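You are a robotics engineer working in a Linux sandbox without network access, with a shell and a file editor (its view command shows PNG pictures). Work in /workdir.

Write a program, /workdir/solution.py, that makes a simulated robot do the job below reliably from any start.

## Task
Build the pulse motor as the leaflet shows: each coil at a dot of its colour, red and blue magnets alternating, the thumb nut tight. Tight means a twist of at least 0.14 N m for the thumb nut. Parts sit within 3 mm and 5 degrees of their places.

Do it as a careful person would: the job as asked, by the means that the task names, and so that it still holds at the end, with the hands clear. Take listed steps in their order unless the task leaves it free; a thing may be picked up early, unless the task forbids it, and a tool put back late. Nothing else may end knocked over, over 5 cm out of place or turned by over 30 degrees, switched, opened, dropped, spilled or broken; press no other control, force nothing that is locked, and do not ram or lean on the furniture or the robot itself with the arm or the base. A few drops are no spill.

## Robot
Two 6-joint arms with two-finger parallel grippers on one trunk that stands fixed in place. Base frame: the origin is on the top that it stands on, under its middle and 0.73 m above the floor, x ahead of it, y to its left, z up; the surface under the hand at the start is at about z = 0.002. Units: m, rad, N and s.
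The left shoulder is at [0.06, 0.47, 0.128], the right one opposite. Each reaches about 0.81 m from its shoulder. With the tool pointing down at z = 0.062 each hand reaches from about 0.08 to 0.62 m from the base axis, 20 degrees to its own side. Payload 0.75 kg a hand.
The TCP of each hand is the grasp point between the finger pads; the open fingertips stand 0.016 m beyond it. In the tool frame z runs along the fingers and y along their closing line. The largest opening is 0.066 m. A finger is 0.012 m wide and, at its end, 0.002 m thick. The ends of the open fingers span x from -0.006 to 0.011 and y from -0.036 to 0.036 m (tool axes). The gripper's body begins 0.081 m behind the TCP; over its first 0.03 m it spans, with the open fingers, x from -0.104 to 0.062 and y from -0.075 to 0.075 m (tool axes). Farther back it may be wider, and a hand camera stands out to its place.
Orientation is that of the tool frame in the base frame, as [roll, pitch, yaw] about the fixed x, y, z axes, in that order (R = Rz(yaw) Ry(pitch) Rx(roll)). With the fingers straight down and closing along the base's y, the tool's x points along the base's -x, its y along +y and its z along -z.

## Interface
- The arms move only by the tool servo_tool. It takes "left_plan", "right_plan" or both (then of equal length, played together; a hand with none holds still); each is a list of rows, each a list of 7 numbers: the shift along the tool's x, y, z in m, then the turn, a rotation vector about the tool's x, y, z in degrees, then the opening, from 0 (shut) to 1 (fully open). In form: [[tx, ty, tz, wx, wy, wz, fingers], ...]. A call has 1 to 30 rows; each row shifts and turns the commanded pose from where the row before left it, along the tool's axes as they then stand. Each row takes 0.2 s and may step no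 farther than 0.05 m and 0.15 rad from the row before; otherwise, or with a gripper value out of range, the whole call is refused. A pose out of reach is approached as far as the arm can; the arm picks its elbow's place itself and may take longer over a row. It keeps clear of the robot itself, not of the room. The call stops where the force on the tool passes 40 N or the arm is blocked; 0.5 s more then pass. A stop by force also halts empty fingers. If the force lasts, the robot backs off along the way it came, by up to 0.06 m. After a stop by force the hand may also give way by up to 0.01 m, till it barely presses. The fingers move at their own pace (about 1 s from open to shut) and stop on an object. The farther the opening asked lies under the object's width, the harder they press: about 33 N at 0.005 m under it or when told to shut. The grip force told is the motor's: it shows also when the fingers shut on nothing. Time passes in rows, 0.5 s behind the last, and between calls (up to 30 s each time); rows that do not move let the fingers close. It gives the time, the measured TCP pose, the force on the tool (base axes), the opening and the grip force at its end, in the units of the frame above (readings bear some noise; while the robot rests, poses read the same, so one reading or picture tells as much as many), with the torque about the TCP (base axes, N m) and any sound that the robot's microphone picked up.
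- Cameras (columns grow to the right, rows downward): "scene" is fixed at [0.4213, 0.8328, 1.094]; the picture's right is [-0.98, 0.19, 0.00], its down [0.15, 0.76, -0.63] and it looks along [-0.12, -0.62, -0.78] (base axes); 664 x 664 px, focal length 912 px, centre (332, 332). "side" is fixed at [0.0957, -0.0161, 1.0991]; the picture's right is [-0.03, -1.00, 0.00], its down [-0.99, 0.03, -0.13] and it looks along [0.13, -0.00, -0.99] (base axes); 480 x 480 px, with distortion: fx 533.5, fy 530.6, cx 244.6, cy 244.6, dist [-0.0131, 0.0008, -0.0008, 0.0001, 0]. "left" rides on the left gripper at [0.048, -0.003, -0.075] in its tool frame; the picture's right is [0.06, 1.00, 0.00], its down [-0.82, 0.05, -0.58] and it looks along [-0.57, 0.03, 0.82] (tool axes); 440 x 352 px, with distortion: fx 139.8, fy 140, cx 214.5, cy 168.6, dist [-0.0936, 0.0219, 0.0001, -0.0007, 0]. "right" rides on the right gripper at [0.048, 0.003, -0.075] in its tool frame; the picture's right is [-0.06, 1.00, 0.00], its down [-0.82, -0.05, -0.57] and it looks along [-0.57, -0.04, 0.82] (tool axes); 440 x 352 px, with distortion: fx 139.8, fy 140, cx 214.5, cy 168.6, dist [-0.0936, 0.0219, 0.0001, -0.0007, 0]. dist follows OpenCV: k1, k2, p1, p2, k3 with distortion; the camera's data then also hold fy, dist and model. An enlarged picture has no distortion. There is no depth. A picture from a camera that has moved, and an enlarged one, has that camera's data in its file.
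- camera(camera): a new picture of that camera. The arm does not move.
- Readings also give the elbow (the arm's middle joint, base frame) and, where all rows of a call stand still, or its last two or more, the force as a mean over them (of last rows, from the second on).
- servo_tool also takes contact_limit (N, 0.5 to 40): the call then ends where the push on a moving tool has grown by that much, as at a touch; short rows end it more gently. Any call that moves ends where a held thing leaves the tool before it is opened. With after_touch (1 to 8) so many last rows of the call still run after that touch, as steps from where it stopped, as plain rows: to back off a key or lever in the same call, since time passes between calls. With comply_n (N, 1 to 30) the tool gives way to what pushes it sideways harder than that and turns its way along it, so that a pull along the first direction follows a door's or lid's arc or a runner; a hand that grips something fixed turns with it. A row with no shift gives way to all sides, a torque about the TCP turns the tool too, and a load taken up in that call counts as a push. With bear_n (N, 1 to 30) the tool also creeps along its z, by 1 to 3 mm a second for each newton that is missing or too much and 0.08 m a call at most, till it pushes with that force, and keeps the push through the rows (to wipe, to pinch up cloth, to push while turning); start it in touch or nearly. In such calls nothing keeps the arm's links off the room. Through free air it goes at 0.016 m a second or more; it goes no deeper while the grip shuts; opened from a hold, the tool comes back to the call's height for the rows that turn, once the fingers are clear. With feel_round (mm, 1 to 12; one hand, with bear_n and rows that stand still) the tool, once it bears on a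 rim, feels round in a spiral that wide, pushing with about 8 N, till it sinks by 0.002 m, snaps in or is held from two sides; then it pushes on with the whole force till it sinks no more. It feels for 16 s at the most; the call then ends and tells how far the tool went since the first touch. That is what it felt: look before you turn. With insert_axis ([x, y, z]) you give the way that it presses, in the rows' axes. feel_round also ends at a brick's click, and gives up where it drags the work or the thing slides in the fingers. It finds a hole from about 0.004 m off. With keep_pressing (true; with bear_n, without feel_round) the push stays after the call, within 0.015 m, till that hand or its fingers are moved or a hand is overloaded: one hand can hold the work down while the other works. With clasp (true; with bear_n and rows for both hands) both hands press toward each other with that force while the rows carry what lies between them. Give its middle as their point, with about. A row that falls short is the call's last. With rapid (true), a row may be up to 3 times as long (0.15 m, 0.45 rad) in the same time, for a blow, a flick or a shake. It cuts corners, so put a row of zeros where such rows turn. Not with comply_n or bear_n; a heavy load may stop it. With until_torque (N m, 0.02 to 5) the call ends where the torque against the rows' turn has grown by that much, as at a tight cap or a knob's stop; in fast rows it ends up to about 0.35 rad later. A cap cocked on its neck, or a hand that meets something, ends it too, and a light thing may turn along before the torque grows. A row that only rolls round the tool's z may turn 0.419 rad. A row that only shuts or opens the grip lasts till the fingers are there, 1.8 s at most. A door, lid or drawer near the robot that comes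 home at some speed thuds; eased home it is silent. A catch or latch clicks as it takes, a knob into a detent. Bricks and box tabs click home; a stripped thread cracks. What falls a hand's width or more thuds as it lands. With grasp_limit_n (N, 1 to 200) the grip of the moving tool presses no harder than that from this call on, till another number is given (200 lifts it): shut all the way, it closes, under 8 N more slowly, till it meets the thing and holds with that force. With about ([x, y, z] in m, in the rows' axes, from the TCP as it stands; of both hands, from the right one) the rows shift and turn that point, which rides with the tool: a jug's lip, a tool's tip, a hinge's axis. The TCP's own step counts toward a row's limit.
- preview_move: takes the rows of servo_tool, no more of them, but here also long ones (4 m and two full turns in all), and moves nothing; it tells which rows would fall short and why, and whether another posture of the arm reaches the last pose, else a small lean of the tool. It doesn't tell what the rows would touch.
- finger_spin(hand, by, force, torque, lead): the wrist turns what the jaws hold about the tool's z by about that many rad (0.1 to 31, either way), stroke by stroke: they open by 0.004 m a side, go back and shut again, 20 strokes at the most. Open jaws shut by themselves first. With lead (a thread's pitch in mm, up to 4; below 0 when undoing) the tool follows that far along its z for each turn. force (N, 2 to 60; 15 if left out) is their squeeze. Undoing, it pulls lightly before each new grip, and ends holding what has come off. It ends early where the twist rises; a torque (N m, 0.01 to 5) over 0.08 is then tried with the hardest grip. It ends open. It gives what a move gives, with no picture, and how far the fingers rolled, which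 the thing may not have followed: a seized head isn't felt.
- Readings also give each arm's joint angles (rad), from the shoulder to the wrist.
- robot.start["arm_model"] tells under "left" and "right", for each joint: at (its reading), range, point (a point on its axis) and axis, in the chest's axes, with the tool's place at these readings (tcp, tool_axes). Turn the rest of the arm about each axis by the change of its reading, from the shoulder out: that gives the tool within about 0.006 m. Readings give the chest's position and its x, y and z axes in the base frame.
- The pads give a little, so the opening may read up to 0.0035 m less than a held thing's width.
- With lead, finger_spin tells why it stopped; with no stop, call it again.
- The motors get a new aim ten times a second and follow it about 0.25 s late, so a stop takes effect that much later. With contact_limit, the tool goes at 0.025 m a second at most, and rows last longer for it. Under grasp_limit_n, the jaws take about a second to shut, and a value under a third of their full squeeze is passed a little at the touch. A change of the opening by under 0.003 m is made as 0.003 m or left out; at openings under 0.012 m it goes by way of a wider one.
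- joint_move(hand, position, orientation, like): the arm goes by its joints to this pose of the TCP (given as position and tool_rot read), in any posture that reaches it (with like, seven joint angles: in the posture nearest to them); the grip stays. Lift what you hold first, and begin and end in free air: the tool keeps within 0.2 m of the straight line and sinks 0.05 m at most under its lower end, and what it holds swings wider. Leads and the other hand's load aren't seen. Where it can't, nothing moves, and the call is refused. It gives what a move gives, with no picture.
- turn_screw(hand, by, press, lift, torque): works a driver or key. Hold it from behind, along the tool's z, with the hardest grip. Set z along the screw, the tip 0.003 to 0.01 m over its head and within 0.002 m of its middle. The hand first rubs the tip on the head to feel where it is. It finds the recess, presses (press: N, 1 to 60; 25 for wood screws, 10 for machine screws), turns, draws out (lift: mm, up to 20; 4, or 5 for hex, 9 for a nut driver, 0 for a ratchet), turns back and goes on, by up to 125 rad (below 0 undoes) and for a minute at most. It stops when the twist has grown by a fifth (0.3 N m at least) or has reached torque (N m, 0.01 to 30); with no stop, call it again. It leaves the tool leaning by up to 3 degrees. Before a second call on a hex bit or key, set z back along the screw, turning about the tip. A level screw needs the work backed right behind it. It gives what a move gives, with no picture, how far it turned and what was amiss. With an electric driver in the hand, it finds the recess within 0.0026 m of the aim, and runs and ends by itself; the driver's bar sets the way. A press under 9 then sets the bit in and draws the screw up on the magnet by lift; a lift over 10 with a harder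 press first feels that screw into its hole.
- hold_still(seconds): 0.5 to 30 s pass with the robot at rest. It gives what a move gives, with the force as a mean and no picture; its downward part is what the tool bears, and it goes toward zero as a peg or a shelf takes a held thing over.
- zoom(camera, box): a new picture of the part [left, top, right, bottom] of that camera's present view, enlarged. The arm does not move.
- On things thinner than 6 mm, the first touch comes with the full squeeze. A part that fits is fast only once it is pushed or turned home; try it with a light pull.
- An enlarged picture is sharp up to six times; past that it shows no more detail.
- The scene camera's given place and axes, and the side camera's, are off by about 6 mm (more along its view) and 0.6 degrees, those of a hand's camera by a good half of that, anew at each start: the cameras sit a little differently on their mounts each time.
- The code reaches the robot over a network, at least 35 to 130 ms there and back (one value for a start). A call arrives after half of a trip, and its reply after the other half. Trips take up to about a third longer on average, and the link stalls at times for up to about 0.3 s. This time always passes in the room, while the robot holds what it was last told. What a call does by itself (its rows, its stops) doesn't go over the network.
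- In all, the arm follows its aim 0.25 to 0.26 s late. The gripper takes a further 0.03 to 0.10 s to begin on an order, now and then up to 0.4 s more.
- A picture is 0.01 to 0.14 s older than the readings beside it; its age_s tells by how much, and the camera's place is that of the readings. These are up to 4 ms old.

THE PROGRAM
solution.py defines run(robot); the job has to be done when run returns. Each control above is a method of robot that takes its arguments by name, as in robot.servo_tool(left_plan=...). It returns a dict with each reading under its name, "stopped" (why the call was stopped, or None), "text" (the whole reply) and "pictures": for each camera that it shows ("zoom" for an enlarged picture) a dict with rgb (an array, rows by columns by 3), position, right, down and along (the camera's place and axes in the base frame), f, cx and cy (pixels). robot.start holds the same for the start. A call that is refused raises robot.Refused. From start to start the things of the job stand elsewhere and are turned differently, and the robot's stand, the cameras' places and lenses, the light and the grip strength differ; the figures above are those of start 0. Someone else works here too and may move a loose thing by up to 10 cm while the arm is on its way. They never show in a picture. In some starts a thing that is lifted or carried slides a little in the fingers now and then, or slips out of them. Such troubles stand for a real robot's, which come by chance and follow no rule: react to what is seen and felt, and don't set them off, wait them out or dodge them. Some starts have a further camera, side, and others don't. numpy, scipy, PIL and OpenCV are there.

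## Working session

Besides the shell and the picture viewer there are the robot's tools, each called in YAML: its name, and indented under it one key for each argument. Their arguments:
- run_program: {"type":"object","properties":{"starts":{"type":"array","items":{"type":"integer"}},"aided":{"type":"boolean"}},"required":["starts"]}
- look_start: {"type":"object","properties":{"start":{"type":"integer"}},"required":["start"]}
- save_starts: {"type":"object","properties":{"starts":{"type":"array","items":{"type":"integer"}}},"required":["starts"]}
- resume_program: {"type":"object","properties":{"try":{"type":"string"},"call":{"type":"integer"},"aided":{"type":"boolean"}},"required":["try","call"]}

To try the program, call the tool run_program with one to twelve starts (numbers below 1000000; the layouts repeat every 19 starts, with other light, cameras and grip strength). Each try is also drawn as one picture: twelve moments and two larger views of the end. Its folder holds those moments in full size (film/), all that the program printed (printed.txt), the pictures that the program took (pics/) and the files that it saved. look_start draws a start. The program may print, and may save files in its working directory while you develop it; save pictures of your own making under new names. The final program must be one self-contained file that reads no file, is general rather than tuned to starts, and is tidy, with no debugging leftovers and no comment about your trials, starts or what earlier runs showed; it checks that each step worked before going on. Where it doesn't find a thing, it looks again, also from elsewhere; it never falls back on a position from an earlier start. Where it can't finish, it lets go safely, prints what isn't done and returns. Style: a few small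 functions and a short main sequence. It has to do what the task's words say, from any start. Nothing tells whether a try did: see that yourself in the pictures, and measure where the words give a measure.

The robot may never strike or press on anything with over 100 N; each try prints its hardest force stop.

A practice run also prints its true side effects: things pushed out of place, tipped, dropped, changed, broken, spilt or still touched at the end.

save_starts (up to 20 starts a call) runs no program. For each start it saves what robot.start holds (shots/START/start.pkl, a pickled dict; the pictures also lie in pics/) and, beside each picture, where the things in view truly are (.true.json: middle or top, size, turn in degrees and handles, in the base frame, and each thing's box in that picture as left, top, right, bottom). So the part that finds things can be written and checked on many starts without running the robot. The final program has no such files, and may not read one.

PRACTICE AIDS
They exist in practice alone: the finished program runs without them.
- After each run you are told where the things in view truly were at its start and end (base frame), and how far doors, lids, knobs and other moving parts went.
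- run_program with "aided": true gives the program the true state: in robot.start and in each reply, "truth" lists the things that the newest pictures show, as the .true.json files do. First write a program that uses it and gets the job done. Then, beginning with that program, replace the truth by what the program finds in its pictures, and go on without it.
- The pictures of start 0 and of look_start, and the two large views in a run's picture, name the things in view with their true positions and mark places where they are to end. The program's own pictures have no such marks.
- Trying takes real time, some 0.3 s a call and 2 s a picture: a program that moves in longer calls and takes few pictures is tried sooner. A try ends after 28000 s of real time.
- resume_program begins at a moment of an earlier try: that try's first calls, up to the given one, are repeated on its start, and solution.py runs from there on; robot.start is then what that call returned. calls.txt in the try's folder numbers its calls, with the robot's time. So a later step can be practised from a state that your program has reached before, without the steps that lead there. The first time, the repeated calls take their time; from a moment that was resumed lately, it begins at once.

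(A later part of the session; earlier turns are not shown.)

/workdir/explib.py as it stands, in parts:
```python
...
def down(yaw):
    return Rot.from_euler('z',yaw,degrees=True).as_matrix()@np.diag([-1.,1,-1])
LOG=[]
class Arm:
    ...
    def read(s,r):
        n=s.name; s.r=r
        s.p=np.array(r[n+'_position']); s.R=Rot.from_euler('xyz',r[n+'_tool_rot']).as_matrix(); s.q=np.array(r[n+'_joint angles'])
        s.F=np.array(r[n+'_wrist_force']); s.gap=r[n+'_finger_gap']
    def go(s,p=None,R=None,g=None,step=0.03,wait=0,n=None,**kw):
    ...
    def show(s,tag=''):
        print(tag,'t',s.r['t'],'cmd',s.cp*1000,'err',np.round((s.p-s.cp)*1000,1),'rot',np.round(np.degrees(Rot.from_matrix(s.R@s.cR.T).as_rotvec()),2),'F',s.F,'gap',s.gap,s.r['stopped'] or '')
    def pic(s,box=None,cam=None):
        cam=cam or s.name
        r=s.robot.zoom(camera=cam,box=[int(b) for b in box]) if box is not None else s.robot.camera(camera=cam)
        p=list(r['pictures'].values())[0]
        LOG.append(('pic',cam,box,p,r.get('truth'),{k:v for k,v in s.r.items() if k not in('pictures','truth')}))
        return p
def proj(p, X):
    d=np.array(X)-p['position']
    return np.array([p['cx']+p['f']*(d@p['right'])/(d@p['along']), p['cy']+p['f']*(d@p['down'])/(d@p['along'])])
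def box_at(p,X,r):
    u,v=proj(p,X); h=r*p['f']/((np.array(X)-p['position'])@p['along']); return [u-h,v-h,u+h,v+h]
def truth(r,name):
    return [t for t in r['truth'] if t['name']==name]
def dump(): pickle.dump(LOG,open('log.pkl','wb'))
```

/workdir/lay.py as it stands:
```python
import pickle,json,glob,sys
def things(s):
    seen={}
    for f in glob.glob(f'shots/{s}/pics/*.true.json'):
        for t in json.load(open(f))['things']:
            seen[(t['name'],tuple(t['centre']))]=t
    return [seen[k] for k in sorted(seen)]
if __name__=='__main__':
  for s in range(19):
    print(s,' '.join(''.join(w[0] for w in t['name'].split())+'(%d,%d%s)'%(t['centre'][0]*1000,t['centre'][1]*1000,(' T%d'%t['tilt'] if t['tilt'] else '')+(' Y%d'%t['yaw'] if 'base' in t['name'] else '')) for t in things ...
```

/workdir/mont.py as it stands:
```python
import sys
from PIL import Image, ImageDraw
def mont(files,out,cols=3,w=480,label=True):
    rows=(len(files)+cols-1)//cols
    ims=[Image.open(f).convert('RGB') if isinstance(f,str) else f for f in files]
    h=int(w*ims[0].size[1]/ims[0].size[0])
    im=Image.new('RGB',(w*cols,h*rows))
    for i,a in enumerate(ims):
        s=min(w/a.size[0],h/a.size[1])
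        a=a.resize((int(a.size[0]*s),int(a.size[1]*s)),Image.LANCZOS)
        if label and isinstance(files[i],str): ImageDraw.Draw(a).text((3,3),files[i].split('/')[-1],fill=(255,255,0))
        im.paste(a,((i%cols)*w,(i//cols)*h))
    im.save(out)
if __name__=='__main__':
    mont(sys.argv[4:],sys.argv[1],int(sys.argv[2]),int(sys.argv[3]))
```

```bash
cd /workdir; cat > kin.py <<'E'
import numpy as np
from scipy.spatial.transform import Rotation as Rot
J6=[0,1,3,4,5,6]
def rv(w): return Rot.from_rotvec(w).as_matrix()
class Kin:
    def __init__(s,start,name):
        m=start['arm_model'][name]; c=np.array([0,0,start['chest position'][2]])
        s.at=np.array(m['at'])[J6]; s.pt=np.array(m['point'])[J6]+c; s.ax=np.array(m['axis'])[J6]; s.ax/=np.linalg.norm(s.ax,axis=1)[:,None]
        s.tcp=np.array(m['tcp'])+c; s.R=Rot.from_matrix(np.array(m['tool_axes']).T).as_matrix(); s.range=np.array(m['range'])[J6]
    def fk(s,q,full=False):
        R=np.eye(3);t=np.zeros(3);P=[];A=[]
        for p,a,d in zip(s.pt,s.ax,q-s.at):
            P.append(R@p+t);A.append(R@a)
            Q=rv(a*d); t=t+R@(p-Q@p); R=R@Q
        p=R@s.tcp+t
        P=np.array(P);A=np.array(A)
        J=np.vstack([np.cross(A,p-P).T,A.T])
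        return (p,R@s.R,J,P,A) if full else (p,R@s.R,J)
    def ik(s,p,R,q):
        q=q.copy()
        for i in range(50):
            p0,R0,J=s.fk(q); e=np.r_[p-p0,Rot.from_matrix(R@R0.T).as_rotvec()]
            if np.abs(e).max()<1e-7: break
            d=np.linalg.solve(J.T@J+1e-8*np.eye(6),J.T@e); q+=d*min(1,0.2/np.abs(d).max())
        return q
E
python3 -c "
from kin import *
import pickle
from lay import things
np.set_printoptions(precision=4,suppress=True,linewidth=200)
for s in list(range(0,38,3)):
    d=pickle.load(open(f'shots/{s}/start.pkl','rb'))
    k=Kin(d,'left');r=Kin(d,'right'); print(s,k.pt[1],r.pt[1],np.linalg.norm(k.pt[2]-k.pt[1]).round(4),np.linalg.norm(k.pt[4]-k.pt[2]).round(4),np.linalg.norm(k.pt[4]-k.tcp).round(4),list(d['pictures']),d['pictures']['left']['f'],d['left_position'],d['right_position'],d['left_tool_rot'])
    for h in('left','right'):
      p=d['pictures'][h];R=Rot.from_euler('xyz',d[h+'_tool_rot']).as_matrix(); print('      ',R.T@(p['position']-d[h+'_position']),R.T@p['along'],R.T@p['right'],end='')
    print()
for s in (0,19,1,20):print(s,' '.join(''.join(w[0] for w in t['name'].split())+'(%d,%d)'%(t['centre'][0]*1000,t['centre'][1]*1000) for t in things(s)))
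d=pickle.load(open('shots/0/start.pkl','rb'));k=Kin(d,'left')
L=pickle.load(open('runs/003_start0/log.pkl','rb'))
for e in L[::3]:
    if e[0]=='go' and e[1]=='left':
        q=np.array(e[4]['left_joint angles'])[J6]; p,R,J=k.fk(q); qc=k.ik(e[2],e[3],q)
        print(((p-e[4]['left_position'])*1000).round(1),qc,((q-qc)*1000).round(1),(J.T@np.r_[e[4]['left_wrist_force'],e[4]['left_moment']]).round(2))
"
```

```text
0 [0.06  0.47  0.128] [ 0.06  -0.47   0.128] 0.3059 0.3 0.1998 ['scene', 'right', 'left', 'side'] 139.8 [0.3288, 0.1282, 0.238] [0.3117, -0.1646, 0.2389] [3.124, -0.016, 3.138]
       [ 0.0483 -0.004  -0.0738] [-0.5751  0.0335  0.8174] [0.059  0.9982 0.0005]       [ 0.0479  0.0031 -0.0751] [-0.5737 -0.0362  0.8183] [-0.0606  0.9982  0.0015]
3 [0.06   0.47   0.1278] [ 0.06   -0.47    0.1278] 0.3059 0.3 0.1997 ['scene', 'right', 'left', 'side'] 139.8 [0.3332, 0.1176, 0.2384] [0.309, -0.1715, 0.2399] [3.124, -0.014, 3.136]
       [ 0.0468 -0.0029 -0.0739] [-0.5736  0.0339  0.8185] [0.0605 0.9982 0.0012]       [ 0.0482  0.0029 -0.075 ] [-0.5736 -0.035   0.8183] [-0.0586  0.9983  0.0015]
6 [0.06  0.47  0.128] [ 0.06  -0.47   0.128] 0.3059 0.3 0.1997 ['scene', 'right', 'left', 'side'] 139.8 [0.3119, 0.1668, 0.2389] [0.3149, -0.158, 0.2392] [3.126, -0.012, 3.136]
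       [ 0.0491 -0.0023 -0.0737] [-0.573   0.0351  0.8188] [ 0.0603  0.9981 -0.0006]       [ 0.0477  0.0027 -0.0751] [-0.5741 -0.0356  0.818 ] [-0.0604  0.9982  0.001 ]
9 [0.06   0.47   0.1281] [ 0.06   -0.47    0.1281] 0.3059 0.3 0.1997 ['scene', 'right', 'left', 'side'] 139.8 [0.3074, 0.1751, 0.2393] [0.3433, -0.077, 0.2377] [3.127, -0.014, 3.138]
       [ 0.0488 -0.0019 -0.0734] [-0.5739  0.0329  0.8182] [0.0589 0.9983 0.0012]       [ 0.0477  0.0023 -0.0752] [-0.5736 -0.0347  0.8184] [-0.059   0.9982  0.001 ]
12 [0.06  0.47  0.128] [ 0.06  -0.47   0.128] 0.3059 0.3 0.1998 ['scene', 'right', 'left', 'side'] 139.8 [0.3234, 0.1424, 0.2384] [0.339, -0.0935, 0.2378] [3.124, -0.016, 3.136]
       [ 0.0476 -0.0039 -0.0737] [-0.5747  0.0347  0.8176] [ 0.0589  0.9983 -0.0009]       [ 0.0482  0.0031 -0.0751] [-0.5742 -0.0341  0.8181] [-0.0593  0.9983 -0.0001]
15 [0.06  0.47  0.128] [ 0.06  -0.47   0.128] 0.3059 0.2999 0.1998 ['scene', 'right', 'left', 'side'] 139.8 [0.2875, 0.0095, 0.2375] [0.3793, -0.2837, 0.2392] [3.122, -0.011, 3.133]
       [ 0.0475 -0.0043 -0.0736] [-0.5747  0.0352  0.8177] [ 0.0604  0.9982 -0.0007]       [ 0.0481  0.0035 -0.0753] [-0.5745 -0.0348  0.8178] [-0.0599  0.9981  0.0003]
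18 [0.06   0.47   0.1279] [ 0.06   -0.47    0.1279] 0.3059 0.3 0.1997 ['scene', 'right', 'left', 'side'] 139.8 [0.2986, 0.1914, 0.2958] [0.3375, -0.0996, 0.2631] [3.128, -0.012, 3.138]
       [ 0.0477 -0.0039 -0.0737] [-0.5735  0.0354  0.8184] [ 0.0611  0.9981 -0.0005]       [ 0.0479  0.0032 -0.0753] [-0.5733 -0.0325  0.8187] [-0.0572  0.9984 -0.0003]
21 [0.06  0.47  0.128] [ 0.06  -0.47   0.128] 0.3059 0.3 0.1998 ['scene', 'right', 'left', 'side'] 139.8 [0.336, 0.1068, 0.2381] [0.3242, -0.1383, 0.2764] [3.124, -0.014, 3.134]
       [ 0.0483 -0.0036 -0.0738] [-0.5741  0.0361  0.8179] [ 0.0617  0.998  -0.0007]       [ 0.0478  0.003  -0.0752] [-0.574  -0.0331  0.8182] [-0.0593  0.9982 -0.0013]
24 [0.06  0.47  0.128] [ 0.06  -0.47   0.128] 0.3059 0.3 0.1998 ['scene', 'right', 'left', 'side'] 139.8 [0.3375, 0.1019, 0.2377] [0.3304, -0.1212, 0.2381] [3.122, -0.016, 3.137]
       [ 0.048  -0.0013 -0.0738] [-0.5756  0.0328  0.817 ] [0.0588 0.9982 0.0013]       [ 0.0479  0.0027 -0.0755] [-0.5748 -0.0339  0.8176] [-0.0597  0.9983 -0.0005]
27 [0.06  0.47  0.128] [ 0.06  -0.47   0.128] 0.3059 0.3001 0.1997 ['scene', 'right', 'left', 'side'] 139.8 [0.3391, 0.099, 0.2382] [0.3049, -0.1787, 0.2399] [3.126, -0.014, 3.135]
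       [ 0.0474 -0.0032 -0.0739] [-0.574   0.0343  0.8182] [0.0597 0.9981 0.0001]       [ 0.0483  0.0029 -0.0749] [-0.5753 -0.0345  0.8172] [-0.0602  0.9982 -0.0001]
30 [0.06   0.47   0.1282] [ 0.06   -0.47    0.1282] 0.3059 0.2999 0.1998 ['scene', 'right', 'left', 'side'] 139.8 [0.2861, 0.0303, 0.2383] [0.3241, -0.3293, 0.2418] [3.123, -0.011, 3.131]
       [ 0.0484 -0.0023 -0.0739] [-0.5726  0.0361  0.8191] [ 0.0614  0.9982 -0.0011]       [ 0.0473  0.0029 -0.075 ] [-0.5727 -0.0334  0.819 ] [-0.0593  0.9983 -0.0008]
33 [0.06  0.47  0.128] [ 0.06  -0.47   0.128] 0.3059 0.3 0.1998 ['scene', 'right', 'left', 'side'] 139.8 [0.3359, 0.1085, 0.2381] [0.3317, -0.1181, 0.2381] [3.123, -0.014, 3.136]
       [ 0.0496 -0.0036 -0.0734] [-0.5736  0.034   0.8184] [0.0612 0.9981 0.0014]       [ 0.0476  0.0031 -0.0756] [-0.5743 -0.0345  0.8179] [-0.0584  0.9983  0.001 ]
36 [0.06   0.47   0.1281] [ 0.06   -0.47    0.1281] 0.3059 0.3 0.1998 ['scene', 'right', 'left', 'side'] 139.8 [0.3269, 0.133, 0.2391] [0.3116, -0.1666, 0.285] [3.122, -0.016, 3.138]
       [ 0.0479 -0.0018 -0.0736] [-0.5744  0.0341  0.8178] [0.0601 0.9982 0.0005]       [ 0.0482  0.0021 -0.0752] [-0.5741 -0.0347  0.8181] [-0.0598  0.9982  0.0004]
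0 bmp(165,-306) bmp(437,-118) bs(190,86) gsc(149,143) gsc(420,232) mr(392,-324) rmp(163,-167) rmp(224,-82) sb(347,-7) tn(335,380) tc(194,322) tn(386,296) wsc(299,173) wsc(411,169) ysc(215,140) ysc(482,143)
19 bmp(165,-306) bmp(437,-118) bs(190,86) gsc(149,143) gsc(420,232) l(620,7) mr(392,-324) rmp(163,-167) rmp(224,-82) sb(347,-7) tc(194,322) tn(386,296) wsc(299,173) wsc(411,169) ysc(215,140) ysc(482,143)
1 bmp(29,-141) bmp(152,-88) bs(132,222) gsc(245,206) gsc(309,250) l(569,10) mr(251,-296) rmp(116,-7) rmp(242,-126) sb(372,-61) tc(170,292) tn(408,316) wsc(293,114) wsc(411,99) ysc(214,46) ysc(386,224)
20 bmp(29,-141) bmp(152,-88) bs(132,222) gsc(245,206) gsc(309,250) mr(251,-296) rmp(116,-7) rmp(242,-126) sb(372,-61) tn(285,380) tc(170,292) tn(408,316) wsc(293,114) wsc(411,99) ysc(214,46) ysc(386,224)
[-0.4 -0.3 -0.3] [1.029  0.8842 0.3905 0.0007 1.8675 1.0284] [ -1.   28.8 -57.5  -3.7  34.5  -3.4] [-0.42  0.87  1.41 -0.17  1.6  -0.07]
[-0.3 -0.3 -0. ] [1.0275 0.8929 0.3736 0.0007 1.8757 1.0268] [   0.5   55.1 -111.6   -3.7   61.3   -1.8] [ 0.07 -0.07  0.56  0.07  1.07 -0.07]
[-0.4 -0.2 -0.3] [1.0229 0.9263 0.3082 0.0007 1.9077 1.0223] [  5.1  40.7 -83.2  -3.7  45.3   2.7] [-0.11 -0.87 -0.2  -0.01  0.44  0.05]
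[-0.3 -0.2  0.4] [1.0183 0.982  0.1976 0.0007 1.9626 1.0177] [  6.7 -12.   20.4  -0.7  -7.6   7.3] [-0.02 -0.49 -0.1  -0.07  0.27  0.05]
[-0.5 -0.3 -0.1] [1.0137 0.9933 0.1768 0.0007 1.9721 1.0132] [  9.3 -17.3  41.2  -0.7 -22.1   9.8] [ 0.39  0.16 -0.02  0.16 -0.19  0.05]
[ 0.5  0.4 -0.1] [1.0153 0.9978 0.167  0.0007 1.9774 1.0147] [  3.7 -18.8  79.   -2.7 -41.4   4.3] [ 0.05  0.98  0.02  0.04 -0.87  0.03]
[ 0.5  0.4 -0.6] [1.0198 0.9849 0.1911 0.0007 1.9662 1.0193] [ -0.8 -38.9 117.9  -2.7 -60.2  -0.3] [ 0.21  0.19 -0.93  0.09 -1.74 -0.06]
[-0.   0.2 -0. ] [1.0244 0.9134 0.3335 0.0007 1.8953 1.0238] [ -3.4   1.6  34.5  -2.7 -17.3  -2.8] [-0.36 -0.39 -1.6  -0.1  -2.21 -0.08]
[0.3 0.2 0.4] [1.029  0.8842 0.3905 0.0007 1.8675 1.0284] [ -3.   -3.2  40.5  -2.7 -20.5  -2.4] [-0.49  0.21 -0.9  -0.14 -1.52 -0.1 ]
[ 0.7 -0.1  0.1] [1.0271 0.8594 0.4383 0.0007 1.8444 1.0265] [ -1.1   4.6  27.7  -2.7 -15.4  -0.5] [ 0.76 -0.8  -2.49  0.29 -2.95 -0.05]
[ 0.4  0.1 -0.7] [1.0243 0.8292 0.496  0.0007 1.8169 1.0237] [  1.7   8.8  21.   -2.7 -10.9   2.3] [ 0.36 -1.79 -3.15  0.14 -2.99 -0.01]
[0.4 0.1 0.5] [1.0215 0.8036 0.5443 0.0007 1.7942 1.0208] [ 4.5 13.4 10.7 -2.7 -7.2  5.2] [-0.04 -1.16 -2.7  -0.03 -2.7   0.  ]
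[ 0.3 -0.   0.4] [1.0186 0.781  0.5866 0.0007 1.7746 1.0179] [ 7.4 11.  13.4 -2.7 -8.6  8.1] [ 0.31 -1.14 -3.05  0.11 -3.05  0.07]
[-0.2  0.   0.6] [1.0186 0.781  0.5866 0.0007 1.7746 1.0179] [  7.4   4.   26.4  -2.7 -13.6   8.1] [ 0.28 -0.01 -0.83  0.13 -1.05  0.02]
[0.  0.  0.4] [1.0215 0.8036 0.5443 0.0007 1.7942 1.0208] [  3.5 -16.6  27.7  -2.7  -9.2   5.2] [-0.32  1.67  2.69 -0.1   2.31  0.01]
[ 0.1 -0.   0.1] [1.0243 0.8292 0.496  0.0007 1.8169 1.0237] [  0.7 -21.2  38.   -2.7 -13.9   2.3] [-0.1   1.77  2.64 -0.02  2.26 -0.03]
[-0.3 -0.1 -0.6] [1.0271 0.8594 0.4383 0.0007 1.8444 1.0265] [ -1.1 -19.4  36.7  -2.7 -13.4  -0.5] [-0.57  2.12  2.97 -0.2   2.62 -0.04]
[-0.2  0.2  0.4] [1.029  0.9016 0.3461 0.0007 1.8945 1.0284] [ -1.  -32.6  61.9  -2.7 -26.5  -0.4] [-0.51  1.24  2.04 -0.15  2.12 -0.07]
[ 0.1 -0.2  0.3] [1.029  0.9296 0.2803 0.0007 1.9323 1.0284] [ -1.  -41.6  80.7  -2.7 -37.3  -0.4] [-0.11  0.81  1.67 -0.03  2.   -0.05]
[ 0.2  0.1 -0.2] [1.029  0.9762 0.1771 0.0007 1.9889 1.0285] [ -1.  -60.2 119.9  -2.7 -56.9  -0.5] [ 0.12  0.42  0.99  0.08  1.35 -0.03]
[ 0.3  0.3 -0.4] [1.029  0.9521 0.2166 0.0007 1.9735 1.0285] [ -1.  -18.1  36.4  -2.7 -15.5  -0.5] [-0.12  0.35  0.57 -0.02  0.72  0.  ]
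[ 0.6  0.3 -0. ] [1.029  0.9356 0.2559 0.0007 1.9506 1.0284] [ -1.    5.4 -16.9  -2.7   9.4  -0.4] [-0.29 -0.21 -0.11 -0.06 -0.02 -0.04]
[-0.6 -0.1  0.2] [1.029  0.9481 0.2399 0.0007 1.9542 1.0284] [  1.  -30.1  99.1  -2.7 -52.2  -0.4] [-0.15 -0.65 -1.49 -0.04 -1.89 -0.04]
[-0.2 -0.2  0.3] [1.029  0.9091 0.3279 0.0007 1.9052 1.0284] [  1.   -5.1  47.1  -2.7 -24.2  -0.4] [-0.2   0.52 -0.25 -0.05 -0.83 -0.04]
[-0.3  0.1  0.3] [1.029  0.8893 0.377  0.0007 1.8758 1.0284] [  1.    0.7  37.   -2.7 -18.8  -0.4] [ 0.15 -0.99 -2.25  0.04 -2.62 -0.07]
```

```bash
cd /workdir; cat explib.py kin.py > solution.py; cat >> solution.py <<'E'
def run(robot):
    L=Arm(robot,'left'); Rr=Arm(robot,'right')
    b=np.array(truth(robot.start,'stator base')[0]['centre'])
    for A in (L,Rr):
        A.go(); A.show('first still')
    Rr.go([0.25,-0.35,0.25],down(0))
    k=Kin(robot.start,'left')
    L.go([0.3,0.1,0.15],down(0)); L.show()
    r=robot.joint_move(hand='left',position=[0.3,0.1,0.15],orientation=[np.pi,0,np.pi]); L.read(r); L.show('jm'); print(r['text'])
    L.go(); L.show('still')
    print(robot.preview_move(left_plan=[[-0.01,-0.015,0,0,0,0,1]]*12)['text'])
    q=k.ik(L.cp,L.cR,L.q[J6])
    for j in range(6):
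        for sg,n in ((1,8),(-1,16),(1,8)):
            for i in range(n):
                q[j]+=sg*0.004
                p,R,J=k.fk(q); L.go(p,R); LOG.append(('q',j,q.copy(),L.q[J6],J.T@np.r_[L.F,L.r['left_moment']]))
    dump()
E
```

```text
(no output)
```

run_program:
  starts: [0]
  aided: true

```text
start 0: the program ran to its end; ended at 167 s after 199 calls; force stops 0; side effects: none; picture: runs/005_start0/film.png
truly, at the start (base frame, m): stator base middle [0.347, -0.007, 0.047], turned -91.0 degrees; yellow stator coil middle [0.215, 0.14, 0.013], turned -104.0 degrees; green stator coil middle [0.42, 0.232, 0.013], turned -43.0 degrees; white stator coil middle [0.411, 0.169, 0.013], turned 103.0 degrees; yellow stator coil middle [0.482, 0.143, 0.013], turned -179.0 degrees; green stator coil middle [0.149, 0.143, 0.011], turned 130.0 degrees; white stator coil middle [0.299, 0.173, 0.013], turned 121.0 degrees; brass spacer middle [0.19, 0.086, 0.013], turned -140.0 degrees; magnet rotor middle [0.392, -0.324, 0.016], turned -177.0 degrees; red magnet plug middle [0.163, -0.167, 0.012], turned -126.0 degrees; blue magnet plug middle [0.437, -0.118, 0.014], turned -173.0 degrees; red magnet plug middle [0.224, -0.082, 0.014], turned -13.0 degrees; blue magnet plug middle [0.165, -0.306, 0.012], turned -143.0 degrees; thrust collar middle [0.194, 0.322, 0.005], turned 96.0 degrees; thumb nut middle [0.386, 0.296, 0.011], turned -42.0 degrees; terminal nut middle [0.335, 0.38, 0.011], turned -90.0 degrees
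truly, at the end (base frame, m): stator base middle [0.331, 0.042, 0.047], turned -90.0 degrees; yellow stator coil middle [0.215, 0.14, 0.013], turned -104.0 degrees; green stator coil middle [0.42, 0.232, 0.013], turned -43.0 degrees; white stator coil middle [0.411, 0.169, 0.013], turned 103.0 degrees; yellow stator coil middle [0.482, 0.143, 0.013], turned -179.0 degrees; green stator coil middle [0.149, 0.143, 0.011], turned 130.0 degrees; white stator coil middle [0.299, 0.173, 0.013], turned 121.0 degrees; brass spacer middle [0.19, 0.086, 0.013], turned -140.0 degrees; magnet rotor middle [0.392, -0.324, 0.016], turned -177.0 degrees; red magnet plug middle [0.163, -0.167, 0.012], turned -126.0 degrees; blue magnet plug middle [0.437, -0.118, 0.014], turned -173.0 degrees; red magnet plug middle [0.224, -0.082, 0.014], turned -13.0 degrees; blue magnet plug middle [0.165, -0.306, 0.012], turned -143.0 degrees; thrust collar middle [0.194, 0.322, 0.005], turned 96.0 degrees; thumb nut middle [0.386, 0.296, 0.011], turned -42.0 degrees; terminal nut middle [0.335, 0.38, 0.011], turned -90.0 degrees
first still t 0.8 cmd [328.8 128.2 238. ] err [ 0.  -0.1  0. ] rot [-0.   -0.   -0.11] F [ 0.9 -0.7  1.1] gap 0.066 
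first still t 1.6 cmd [ 311.7 -164.6  238.9] err [-0.3 -0.4  0. ] rot [-0.12  0.11 -0.11] F [-0.3 -0.4 -0.7] gap 0.066 
 t 5.1 cmd [300. 100. 150.] err [2.9 0.6 7.8] rot [-0.49 -0.4  -0.09] F [ 0.8 -0.5  2.5] gap 0.066 
jm t 6.0 cmd [300. 100. 150.] err [ 1.9  1.5 -2.6] rot [ 0.38  0.23 -0.02] F [ 0.7 -0.7  2.3] gap 0.066 
t: 6.0
left_position: [0.3019, 0.1015, 0.1474]
left_tool_rot: [3.135, -0.004, -3.142]
left_wrist_force: [0.7, -0.7, 2.3]
left_moment: [0.08, 0.05, -0.07]
left_finger_gap: 0.066
left_grasp_force: 0.0
left_joint angles: [0.99, 0.304, 0.0, 1.431, 0.0, 1.414, 0.99]
left_elbow: [0.14, 0.3469, 0.396]
right_position: [0.2493, -0.348, 0.2501]
right_tool_rot: [3.131, 0.005, 3.14]
right_wrist_force: [2.3, 2.0, 1.8]
right_moment: [0.05, -0.03, -0.03]
right_finger_gap: 0.066
right_grasp_force: 0.1
right_joint angles: [0.567, -0.445, 0.0, 1.932, 0.005, 1.646, 0.567]
right_elbow: [-0.004, -0.5111, 0.4239]
chest position: [0.0002, -0.0001, 0.128]
chest axes: [[1.0, 0.0, 0.0], [0.0, 1.0, 0.0], [0.0, 0.0, 1.0]]
still t 6.8 cmd [300. 100. 150.] err [ 1.7  1.3 -3.2] rot [ 0.49  0.29 -0.02] F [ 1.1 -0.1  2.6] gap 0.066 
left hand would fall short: row 7, 8, 9, 10, 11, 12 (row 7: the arm is stretched; short by 0.003 m and 0.0 rad; no clear posture reaches the last pose from here)
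```

```bash
cd /workdir; d=$(ls -d runs/* | tail -1); grep -v -e ^right -e ^chest $d/printed.txt; python3 -c "
import pickle,numpy as np
np.set_printoptions(precision=2,suppress=True,linewidth=250)
L=[e for e in pickle.load(open('$d/log.pkl','rb')) if e[0]=='q']
for j in range(6):
    E=[e for e in L if e[1]==j]
    print(j,np.array([(e[3]-e[2])[j]*1000 for e in E]).round(0).astype(int)); print('  ',np.array([e[4][j] for e in E]).round(1))
    print('   others ptp',np.ptp(np.array([(e[3]-e[2])*1000 for e in E]),axis=0))
"
```

```text
first still t 0.8 cmd [328.8 128.2 238. ] err [ 0.  -0.1  0. ] rot [-0.   -0.   -0.11] F [ 0.9 -0.7  1.1] gap 0.066 
first still t 1.6 cmd [ 311.7 -164.6  238.9] err [-0.3 -0.4  0. ] rot [-0.12  0.11 -0.11] F [-0.3 -0.4 -0.7] gap 0.066 
 t 5.1 cmd [300. 100. 150.] err [2.9 0.6 7.8] rot [-0.49 -0.4  -0.09] F [ 0.8 -0.5  2.5] gap 0.066 
jm t 6.0 cmd [300. 100. 150.] err [ 1.9  1.5 -2.6] rot [ 0.38  0.23 -0.02] F [ 0.7 -0.7  2.3] gap 0.066 
t: 6.0
left_position: [0.3019, 0.1015, 0.1474]
left_tool_rot: [3.135, -0.004, -3.142]
left_wrist_force: [0.7, -0.7, 2.3]
left_moment: [0.08, 0.05, -0.07]
left_finger_gap: 0.066
left_grasp_force: 0.0
left_joint angles: [0.99, 0.304, 0.0, 1.431, 0.0, 1.414, 0.99]
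left_elbow: [0.14, 0.3469, 0.396]
still t 6.8 cmd [300. 100. 150.] err [ 1.7  1.3 -3.2] rot [ 0.49  0.29 -0.02] F [ 1.1 -0.1  2.6] gap 0.066 
left hand would fall short: row 7, 8, 9, 10, 11, 12 (row 7: the arm is stretched; short by 0.003 m and 0.0 rad; no clear posture reaches the last pose from here)
0 [-4 -5 -5 -4 -6 -3 -4 -4  0  4  6  5  7  8  3  7  6  6  7  4  6  5  3  6  2 -2 -5 -7 -6 -6 -7 -7]
   [ 0.3 -0.1 -0.4 -0.2 -0.   0.2 -0.3 -0.2  0.3  0.3 -0.1  0.1  0.   0.3  0.   0.4  0.3 -0.1  0.1  0.2 -0.2  0.2 -0.1  0.3  0.1 -0.2 -0.2 -0.2 -0.1 -0.2 -0.2 -0.1]
   others ptp [15.  2.  9.  5.  9.  2.]
1 [ 7  3  4  5  5 11  9  9 13 17 21 25 29 29 33 35 32 35 30 34 33 28 32 34 25 21 17 13  9  5  4  2]
   [-0.2 -0.8 -0.4 -1.  -0.9  0.7  0.1  0.   0.1  0.9  0.1  0.5  1.1  0.3  0.8  1.1  0.5  1.   0.1  1.2  0.9  0.1  1.   1.1  0.4 -0.2 -0.3 -0.4 -0.8 -0.4 -0.5 -0.5]
   others ptp [ 2. 33.  4.  0. 14.  2.]
2 [ 3  1  5  5  3  4  2 -2  2  7 11 15 16 18 13 14 16 15 15 14 15 15 17 18 14 10  6  2  0 -3  2  2]
   [ 0.6 -1.1 -1.5 -1.3 -1.5 -1.3  0.7 -0.9 -0.3 -1.2  0.4  1.8  0.5  2.1  2.3  0.8  1.8  2.1  0.2  1.9  2.2  1.3  2.   1.  -0.3  0.  -1.2 -0.7 -1.2 -0.9 -0.8 -1.4]
   others ptp [ 2.  2. 21.  3. 14.  0.]
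3 [-2 -2 -6 -5 -5 -6 -6 -7 -1 -2  2  0  4  5  4  8  0  4  2  6  5 -1  3  7  3 -1 -2 -4 -5 -5  0 -3]
   [-0.1 -0.1 -0.3 -0.  -0.3 -0.2  0.1  0.  -0.1  0.1 -0.1  0.1  0.2 -0.2 -0.1  0.1  0.1  0.2 -0.1  0.2  0.1  0.3 -0.1  0.1  0.1 -0.  -0.1 -0.  -0.1 -0.1 -0.  -0. ]
   others ptp [ 0.  1.  2. 15.  9.  2.]
4 [-2 -1 -5  0 -4 -1 -5 -2  0  4 -3  1  2  6  8 -4  0  4  8  0  4  8 -5 -1 -3  1 -3 -1 -5  1 -3  2]
   [-0.8  0.3 -0.2  0.3 -0.3  0.4 -0.1 -0.1 -0.3  0.  -0.9 -0.3  0.2  0.4  0.9 -0.6  0.1  0.1  1.  -0.   0.2  1.  -0.6 -0.  -0.2  0.2 -0.3 -0.2 -0.3 -0.2 -0.2 -0.1]
   others ptp [ 0.  0.  2.  4. 13.  2.]
5 [ -1  -4  -8 -10 -12  -4  -8 -12  -8  -4   0   4   5   9   6   6   8   9   9   8   9   7   6   8   4   0  -4  -6 -10  -9  -9  -3]
   [ 0.  -0.  -0.  -0.  -0.1 -0.1 -0.1 -0.  -0.1 -0.1 -0.1  0.   0.1  0.1  0.   0.   0.1  0.1  0.1  0.1  0.1  0.1  0.1  0.   0.1  0.1  0.  -0.1 -0.1 -0.1 -0.1 -0. ]
   others ptp [ 0.  0.  3.  5. 10. 21.]
```

```bash
cd /workdir
cat explib.py kin.py > solution.py; cat >> solution.py <<'E'
def run(robot):
    rng=np.random.default_rng(0)
    A={h:Arm(robot,h) for h in('left','right')}
    for h,a in A.items():
        a.sg=1 if h=='left' else -1
        a.cp=np.array([0.25,0.35*a.sg,0.2]); a.cR=down(0)
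        a.read(robot.joint_move(hand=h,position=list(a.cp),orientation=[np.pi,0,np.pi]))
        p=robot.start['pictures'][h]; R=Rot.from_euler('xyz',robot.start[h+'_tool_rot']).as_matrix()
        a.cam=(R.T@(p['position']-robot.start[h+'_position']),R.T@np.array([p['right'],p['down'],p['along']]).T)
    def cam(a):
        C=a.R@a.cam[1]
        return dict(position=a.p+a.R@a.cam[0],right=C[:,0],down=C[:,1],along=C[:,2],f=134,cx=214.5,cy=168.6)
    b=np.array(truth(robot.start,'stator base')[0]['centre']); b[2]=0.025
    for c in ('scene','side'):
        a.pic(None,c); a.pic(box_at(robot.start['pictures'][c],b,0.1),c)
        a.pic(box_at(robot.start['pictures'][c],truth(robot.start,'magnet rotor')[0]['centre'],0.075),c)
    for h,a in A.items():
        sh=np.array([0.06,0.47*a.sg]); n=0
        while n<45:
            p=np.array([rng.uniform(0.15,0.42),a.sg*rng.uniform(-0.05,0.3),rng.uniform(0.07,0.2)])
            if np.linalg.norm(p[:2]-sh)>0.56-max(0,p[2]-0.1)*0.4: continue
            d=np.linalg.norm(p[:2]-b[:2])
            if d<0.14 and p[2]<0.14: continue
            yaw=rng.uniform(-90,90)-40*a.sg; R=down(yaw)@rv([0,np.radians(rng.uniform(-15,15)),0])
            a.p,a.R=p,R; u,v=proj(cam(a),b)
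            if not(70<u<360 and 45<v<135) or d>1.3*(p[2]+0.06): continue
            if min(a.cp[2],p[2])<0.14: 
                a.go([*a.cp[:2],max(0.14,a.cp[2])]); a.go([*p[:2],max(0.14,p[2])],R)
            a.go(p,R,wait=1); n+=1
            try: a.pic(np.clip(box_at(cam(a),b,0.1),0,[440,352,440,352]))
            except robot.Refused as e: print(e)
            t=[t for t in LOG[-1][4] if t['name']=='stator base']
            if t: b[:2]=t[0]['centre'][:2]
        a.go([*a.cp[:2],0.15]); done=set()
        for t in robot.start['truth']:
            c=np.array(t['centre'])
            if t['name'] in done or t['name'] in('leaflet','stator base','terminal nut') or np.linalg.norm(c[:2]-sh)>0.52 or c[1]*a.sg<0: continue
            done.add(t['name'])
            a.go([c[0],c[1],0.15],down(0))
            for dx,z in ((0.04,0.07),(-0.005,0.06)):
                a.go([c[0]+dx,c[1],z]); a.pic(np.clip(box_at(cam(a),c,max(t['size'])/2+0.015),0,[440,352,440,352])); LOG.append(('name',t))
            a.go([c[0],c[1],0.15])
        a.go([0.25,0.35*a.sg,0.2],down(0))
    dump()
E
```

```text
(no output)
```

run_program:
  starts: [5,8]
  aided: true

```text
start 5: the program ran to its end; ended at 339 s after 282 calls; force stops 0; side effects: none; picture: runs/006_start5/film.png
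truly, at the start (base frame, m): stator base middle [0.347, 0.01, 0.047], turned -90.0 degrees; yellow stator coil middle [0.201, 0.196, 0.013], turned 76.0 degrees; green stator coil middle [0.339, 0.198, 0.013], turned -44.0 degrees; white stator coil middle [0.415, 0.148, 0.013], turned 8.0 degrees; yellow stator coil middle [0.401, 0.26, 0.013], turned 84.0 degrees; green stator coil middle [0.189, 0.122, 0.011], turned -98.0 degrees; white stator coil middle [0.276, 0.141, 0.013], turned -123.0 degrees; brass spacer middle [0.12, 0.264, 0.013], turned 154.0 degrees; magnet rotor middle [0.365, -0.237, 0.016], turned -78.0 degrees; red magnet plug middle [0.217, 0.027, 0.014], turned -101.0 degrees; blue magnet plug middle [0.223, -0.069, 0.014], turned 18.0 degrees; red magnet plug middle [0.253, -0.248, 0.014], turned -159.0 degrees; blue magnet plug middle [0.328, -0.371, 0.014], turned 133.0 degrees; thrust collar middle [0.359, 0.138, 0.007], turned -120.0 degrees; thumb nut middle [0.465, 0.259, 0.011], turned 61.0 degrees; terminal nut middle [0.335, 0.38, 0.011], turned -90.0 degrees
truly, at the end (base frame, m): stator base middle [0.347, 0.01, 0.047], turned -90.0 degrees; yellow stator coil middle [0.201, 0.196, 0.013], turned 76.0 degrees; green stator coil middle [0.339, 0.198, 0.013], turned -44.0 degrees; white stator coil middle [0.415, 0.148, 0.013], turned 8.0 degrees; yellow stator coil middle [0.401, 0.26, 0.013], turned 84.0 degrees; green stator coil middle [0.189, 0.122, 0.011], turned -98.0 degrees; white stator coil middle [0.276, 0.141, 0.013], turned -123.0 degrees; brass spacer middle [0.12, 0.264, 0.013], turned 154.0 degrees; magnet rotor middle [0.365, -0.237, 0.016], turned -78.0 degrees; red magnet plug middle [0.217, 0.027,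 0.014], turned -101.0 degrees; blue magnet plug middle [0.223, -0.069, 0.014], turned 18.0 degrees; red magnet plug middle [0.253, -0.248, 0.014], turned -159.0 degrees; blue magnet plug middle [0.328, -0.371, 0.014], turned 133.0 degrees; thrust collar middle [0.359, 0.138, 0.007], turned -120.0 degrees; thumb nut middle [0.465, 0.259, 0.011], turned 61.0 degrees; terminal nut middle [0.335, 0.38, 0.011], turned -90.0 degrees

start 8: the program crashed; ended at 348 s after 278 calls; force stops 0; side effects: none; picture: runs/006_start8/film.png
truly, at the start (base frame, m): stator base middle [0.347, 0.01, 0.047], turned -90.0 degrees; yellow stator coil middle [0.175, -0.033, 0.011], turned 106.0 degrees; green stator coil middle [0.341, 0.22, 0.013], turned -53.0 degrees; white stator coil middle [0.477, 0.054, 0.013], turned 137.0 degrees; yellow stator coil middle [0.427, 0.128, 0.013], turned 64.0 degrees; green stator coil middle [0.212, 0.201, 0.013], turned 146.0 degrees; white stator coil middle [0.213, 0.062, 0.013], turned -164.0 degrees; brass spacer middle [0.429, 0.184, 0.015], turned -131.0 degrees; magnet rotor middle [0.388, -0.213, 0.016], turned -89.0 degrees; red magnet plug middle [0.132, -0.318, 0.012], turned -150.0 degrees; blue magnet plug middle [0.467, -0.088, 0.014], turned 128.0 degrees; red magnet plug middle [0.171, -0.172, 0.012], turned 98.0 degrees; blue magnet plug middle [0.261, -0.121, 0.014], turned 143.0 degrees; thrust collar middle [0.362, 0.164, 0.007], turned 43.0 degrees; thumb nut middle [0.384, 0.298, 0.011], turned -107.0 degrees; leaflet middle [0.625, -0.01, 0.133], turned -91.0 degrees
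truly, at the end (base frame, m): stator base middle [0.347, 0.01, 0.047], turned -90.0 degrees; yellow stator coil middle [0.175, -0.033, 0.011], turned 106.0 degrees; green stator coil middle [0.341, 0.22, 0.013], turned -53.0 degrees; white stator coil middle [0.477, 0.054, 0.013], turned 137.0 degrees; yellow stator coil middle [0.427, 0.128, 0.013], turned 64.0 degrees; green stator coil middle [0.212, 0.201, 0.013], turned 146.0 degrees; white stator coil middle [0.213, 0.062, 0.013], turned -164.0 degrees; brass spacer middle [0.429, 0.184, 0.015], turned -131.0 degrees; magnet rotor middle [0.388, -0.213, 0.016], turned -89.0 degrees; red magnet plug middle [0.132, -0.318, 0.012], turned -150.0 degrees; blue magnet plug middle [0.467, -0.088, 0.014], turned 128.0 degrees; red magnet plug middle [0.171, -0.172, 0.012], turned 98.0 degrees; blue magnet plug middle [0.261, -0.121, 0.014], turned 143.0 degrees; thrust collar middle [0.362, 0.164, 0.007], turned 43.0 degrees; thumb nut middle [0.384, 0.298, 0.011], turned -107.0 degrees; terminal nut middle [0.335, 0.38, 0.011], turned -90.0 degrees
Traceback (most recent call last):
  File "solution.py", line 109, in run
    a.go([c[0]+dx,c[1],z]); a.pic(np.clip(box_at(cam(a),c,max(t['size'])/2+0.015),0,[440,352,440,352])); LOG.append(('name',t))
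                            ~~~~~^^^^^^^^^^^^^^^^^^^^^^^^^^^^^^^^^^^^^^^^^^^^^^^^^^^^^^^^^^^^^^^^^^^^^^
  File "solution.py", line 32, in pic
    r=s.robot.zoom(camera=cam,box=[int(b) for b in box]) if box is not None else s.robot.camera(camera=cam)
      ~~~~~~~~~~~~^^^^^^^^^^^^^^^^^^^^^^^^^^^^^^^^^^^^^^
Refused: the box must be [left, top, right, bottom]
```

```bash
cd /workdir; ls runs; python3 -c "
import pickle,glob
from mont import *
L=pickle.load(open(glob.glob('runs/*_start5/log.pkl')[0],'rb'))
ims=[Image.fromarray(L[i-1][3]['rgb']) for i,e in enumerate(L) if e[0]=='name']
mont(ims,'v/a.png',5,400)
"
```

```text
002_start15
003_start0
005_start0
006_start5
006_start8
```

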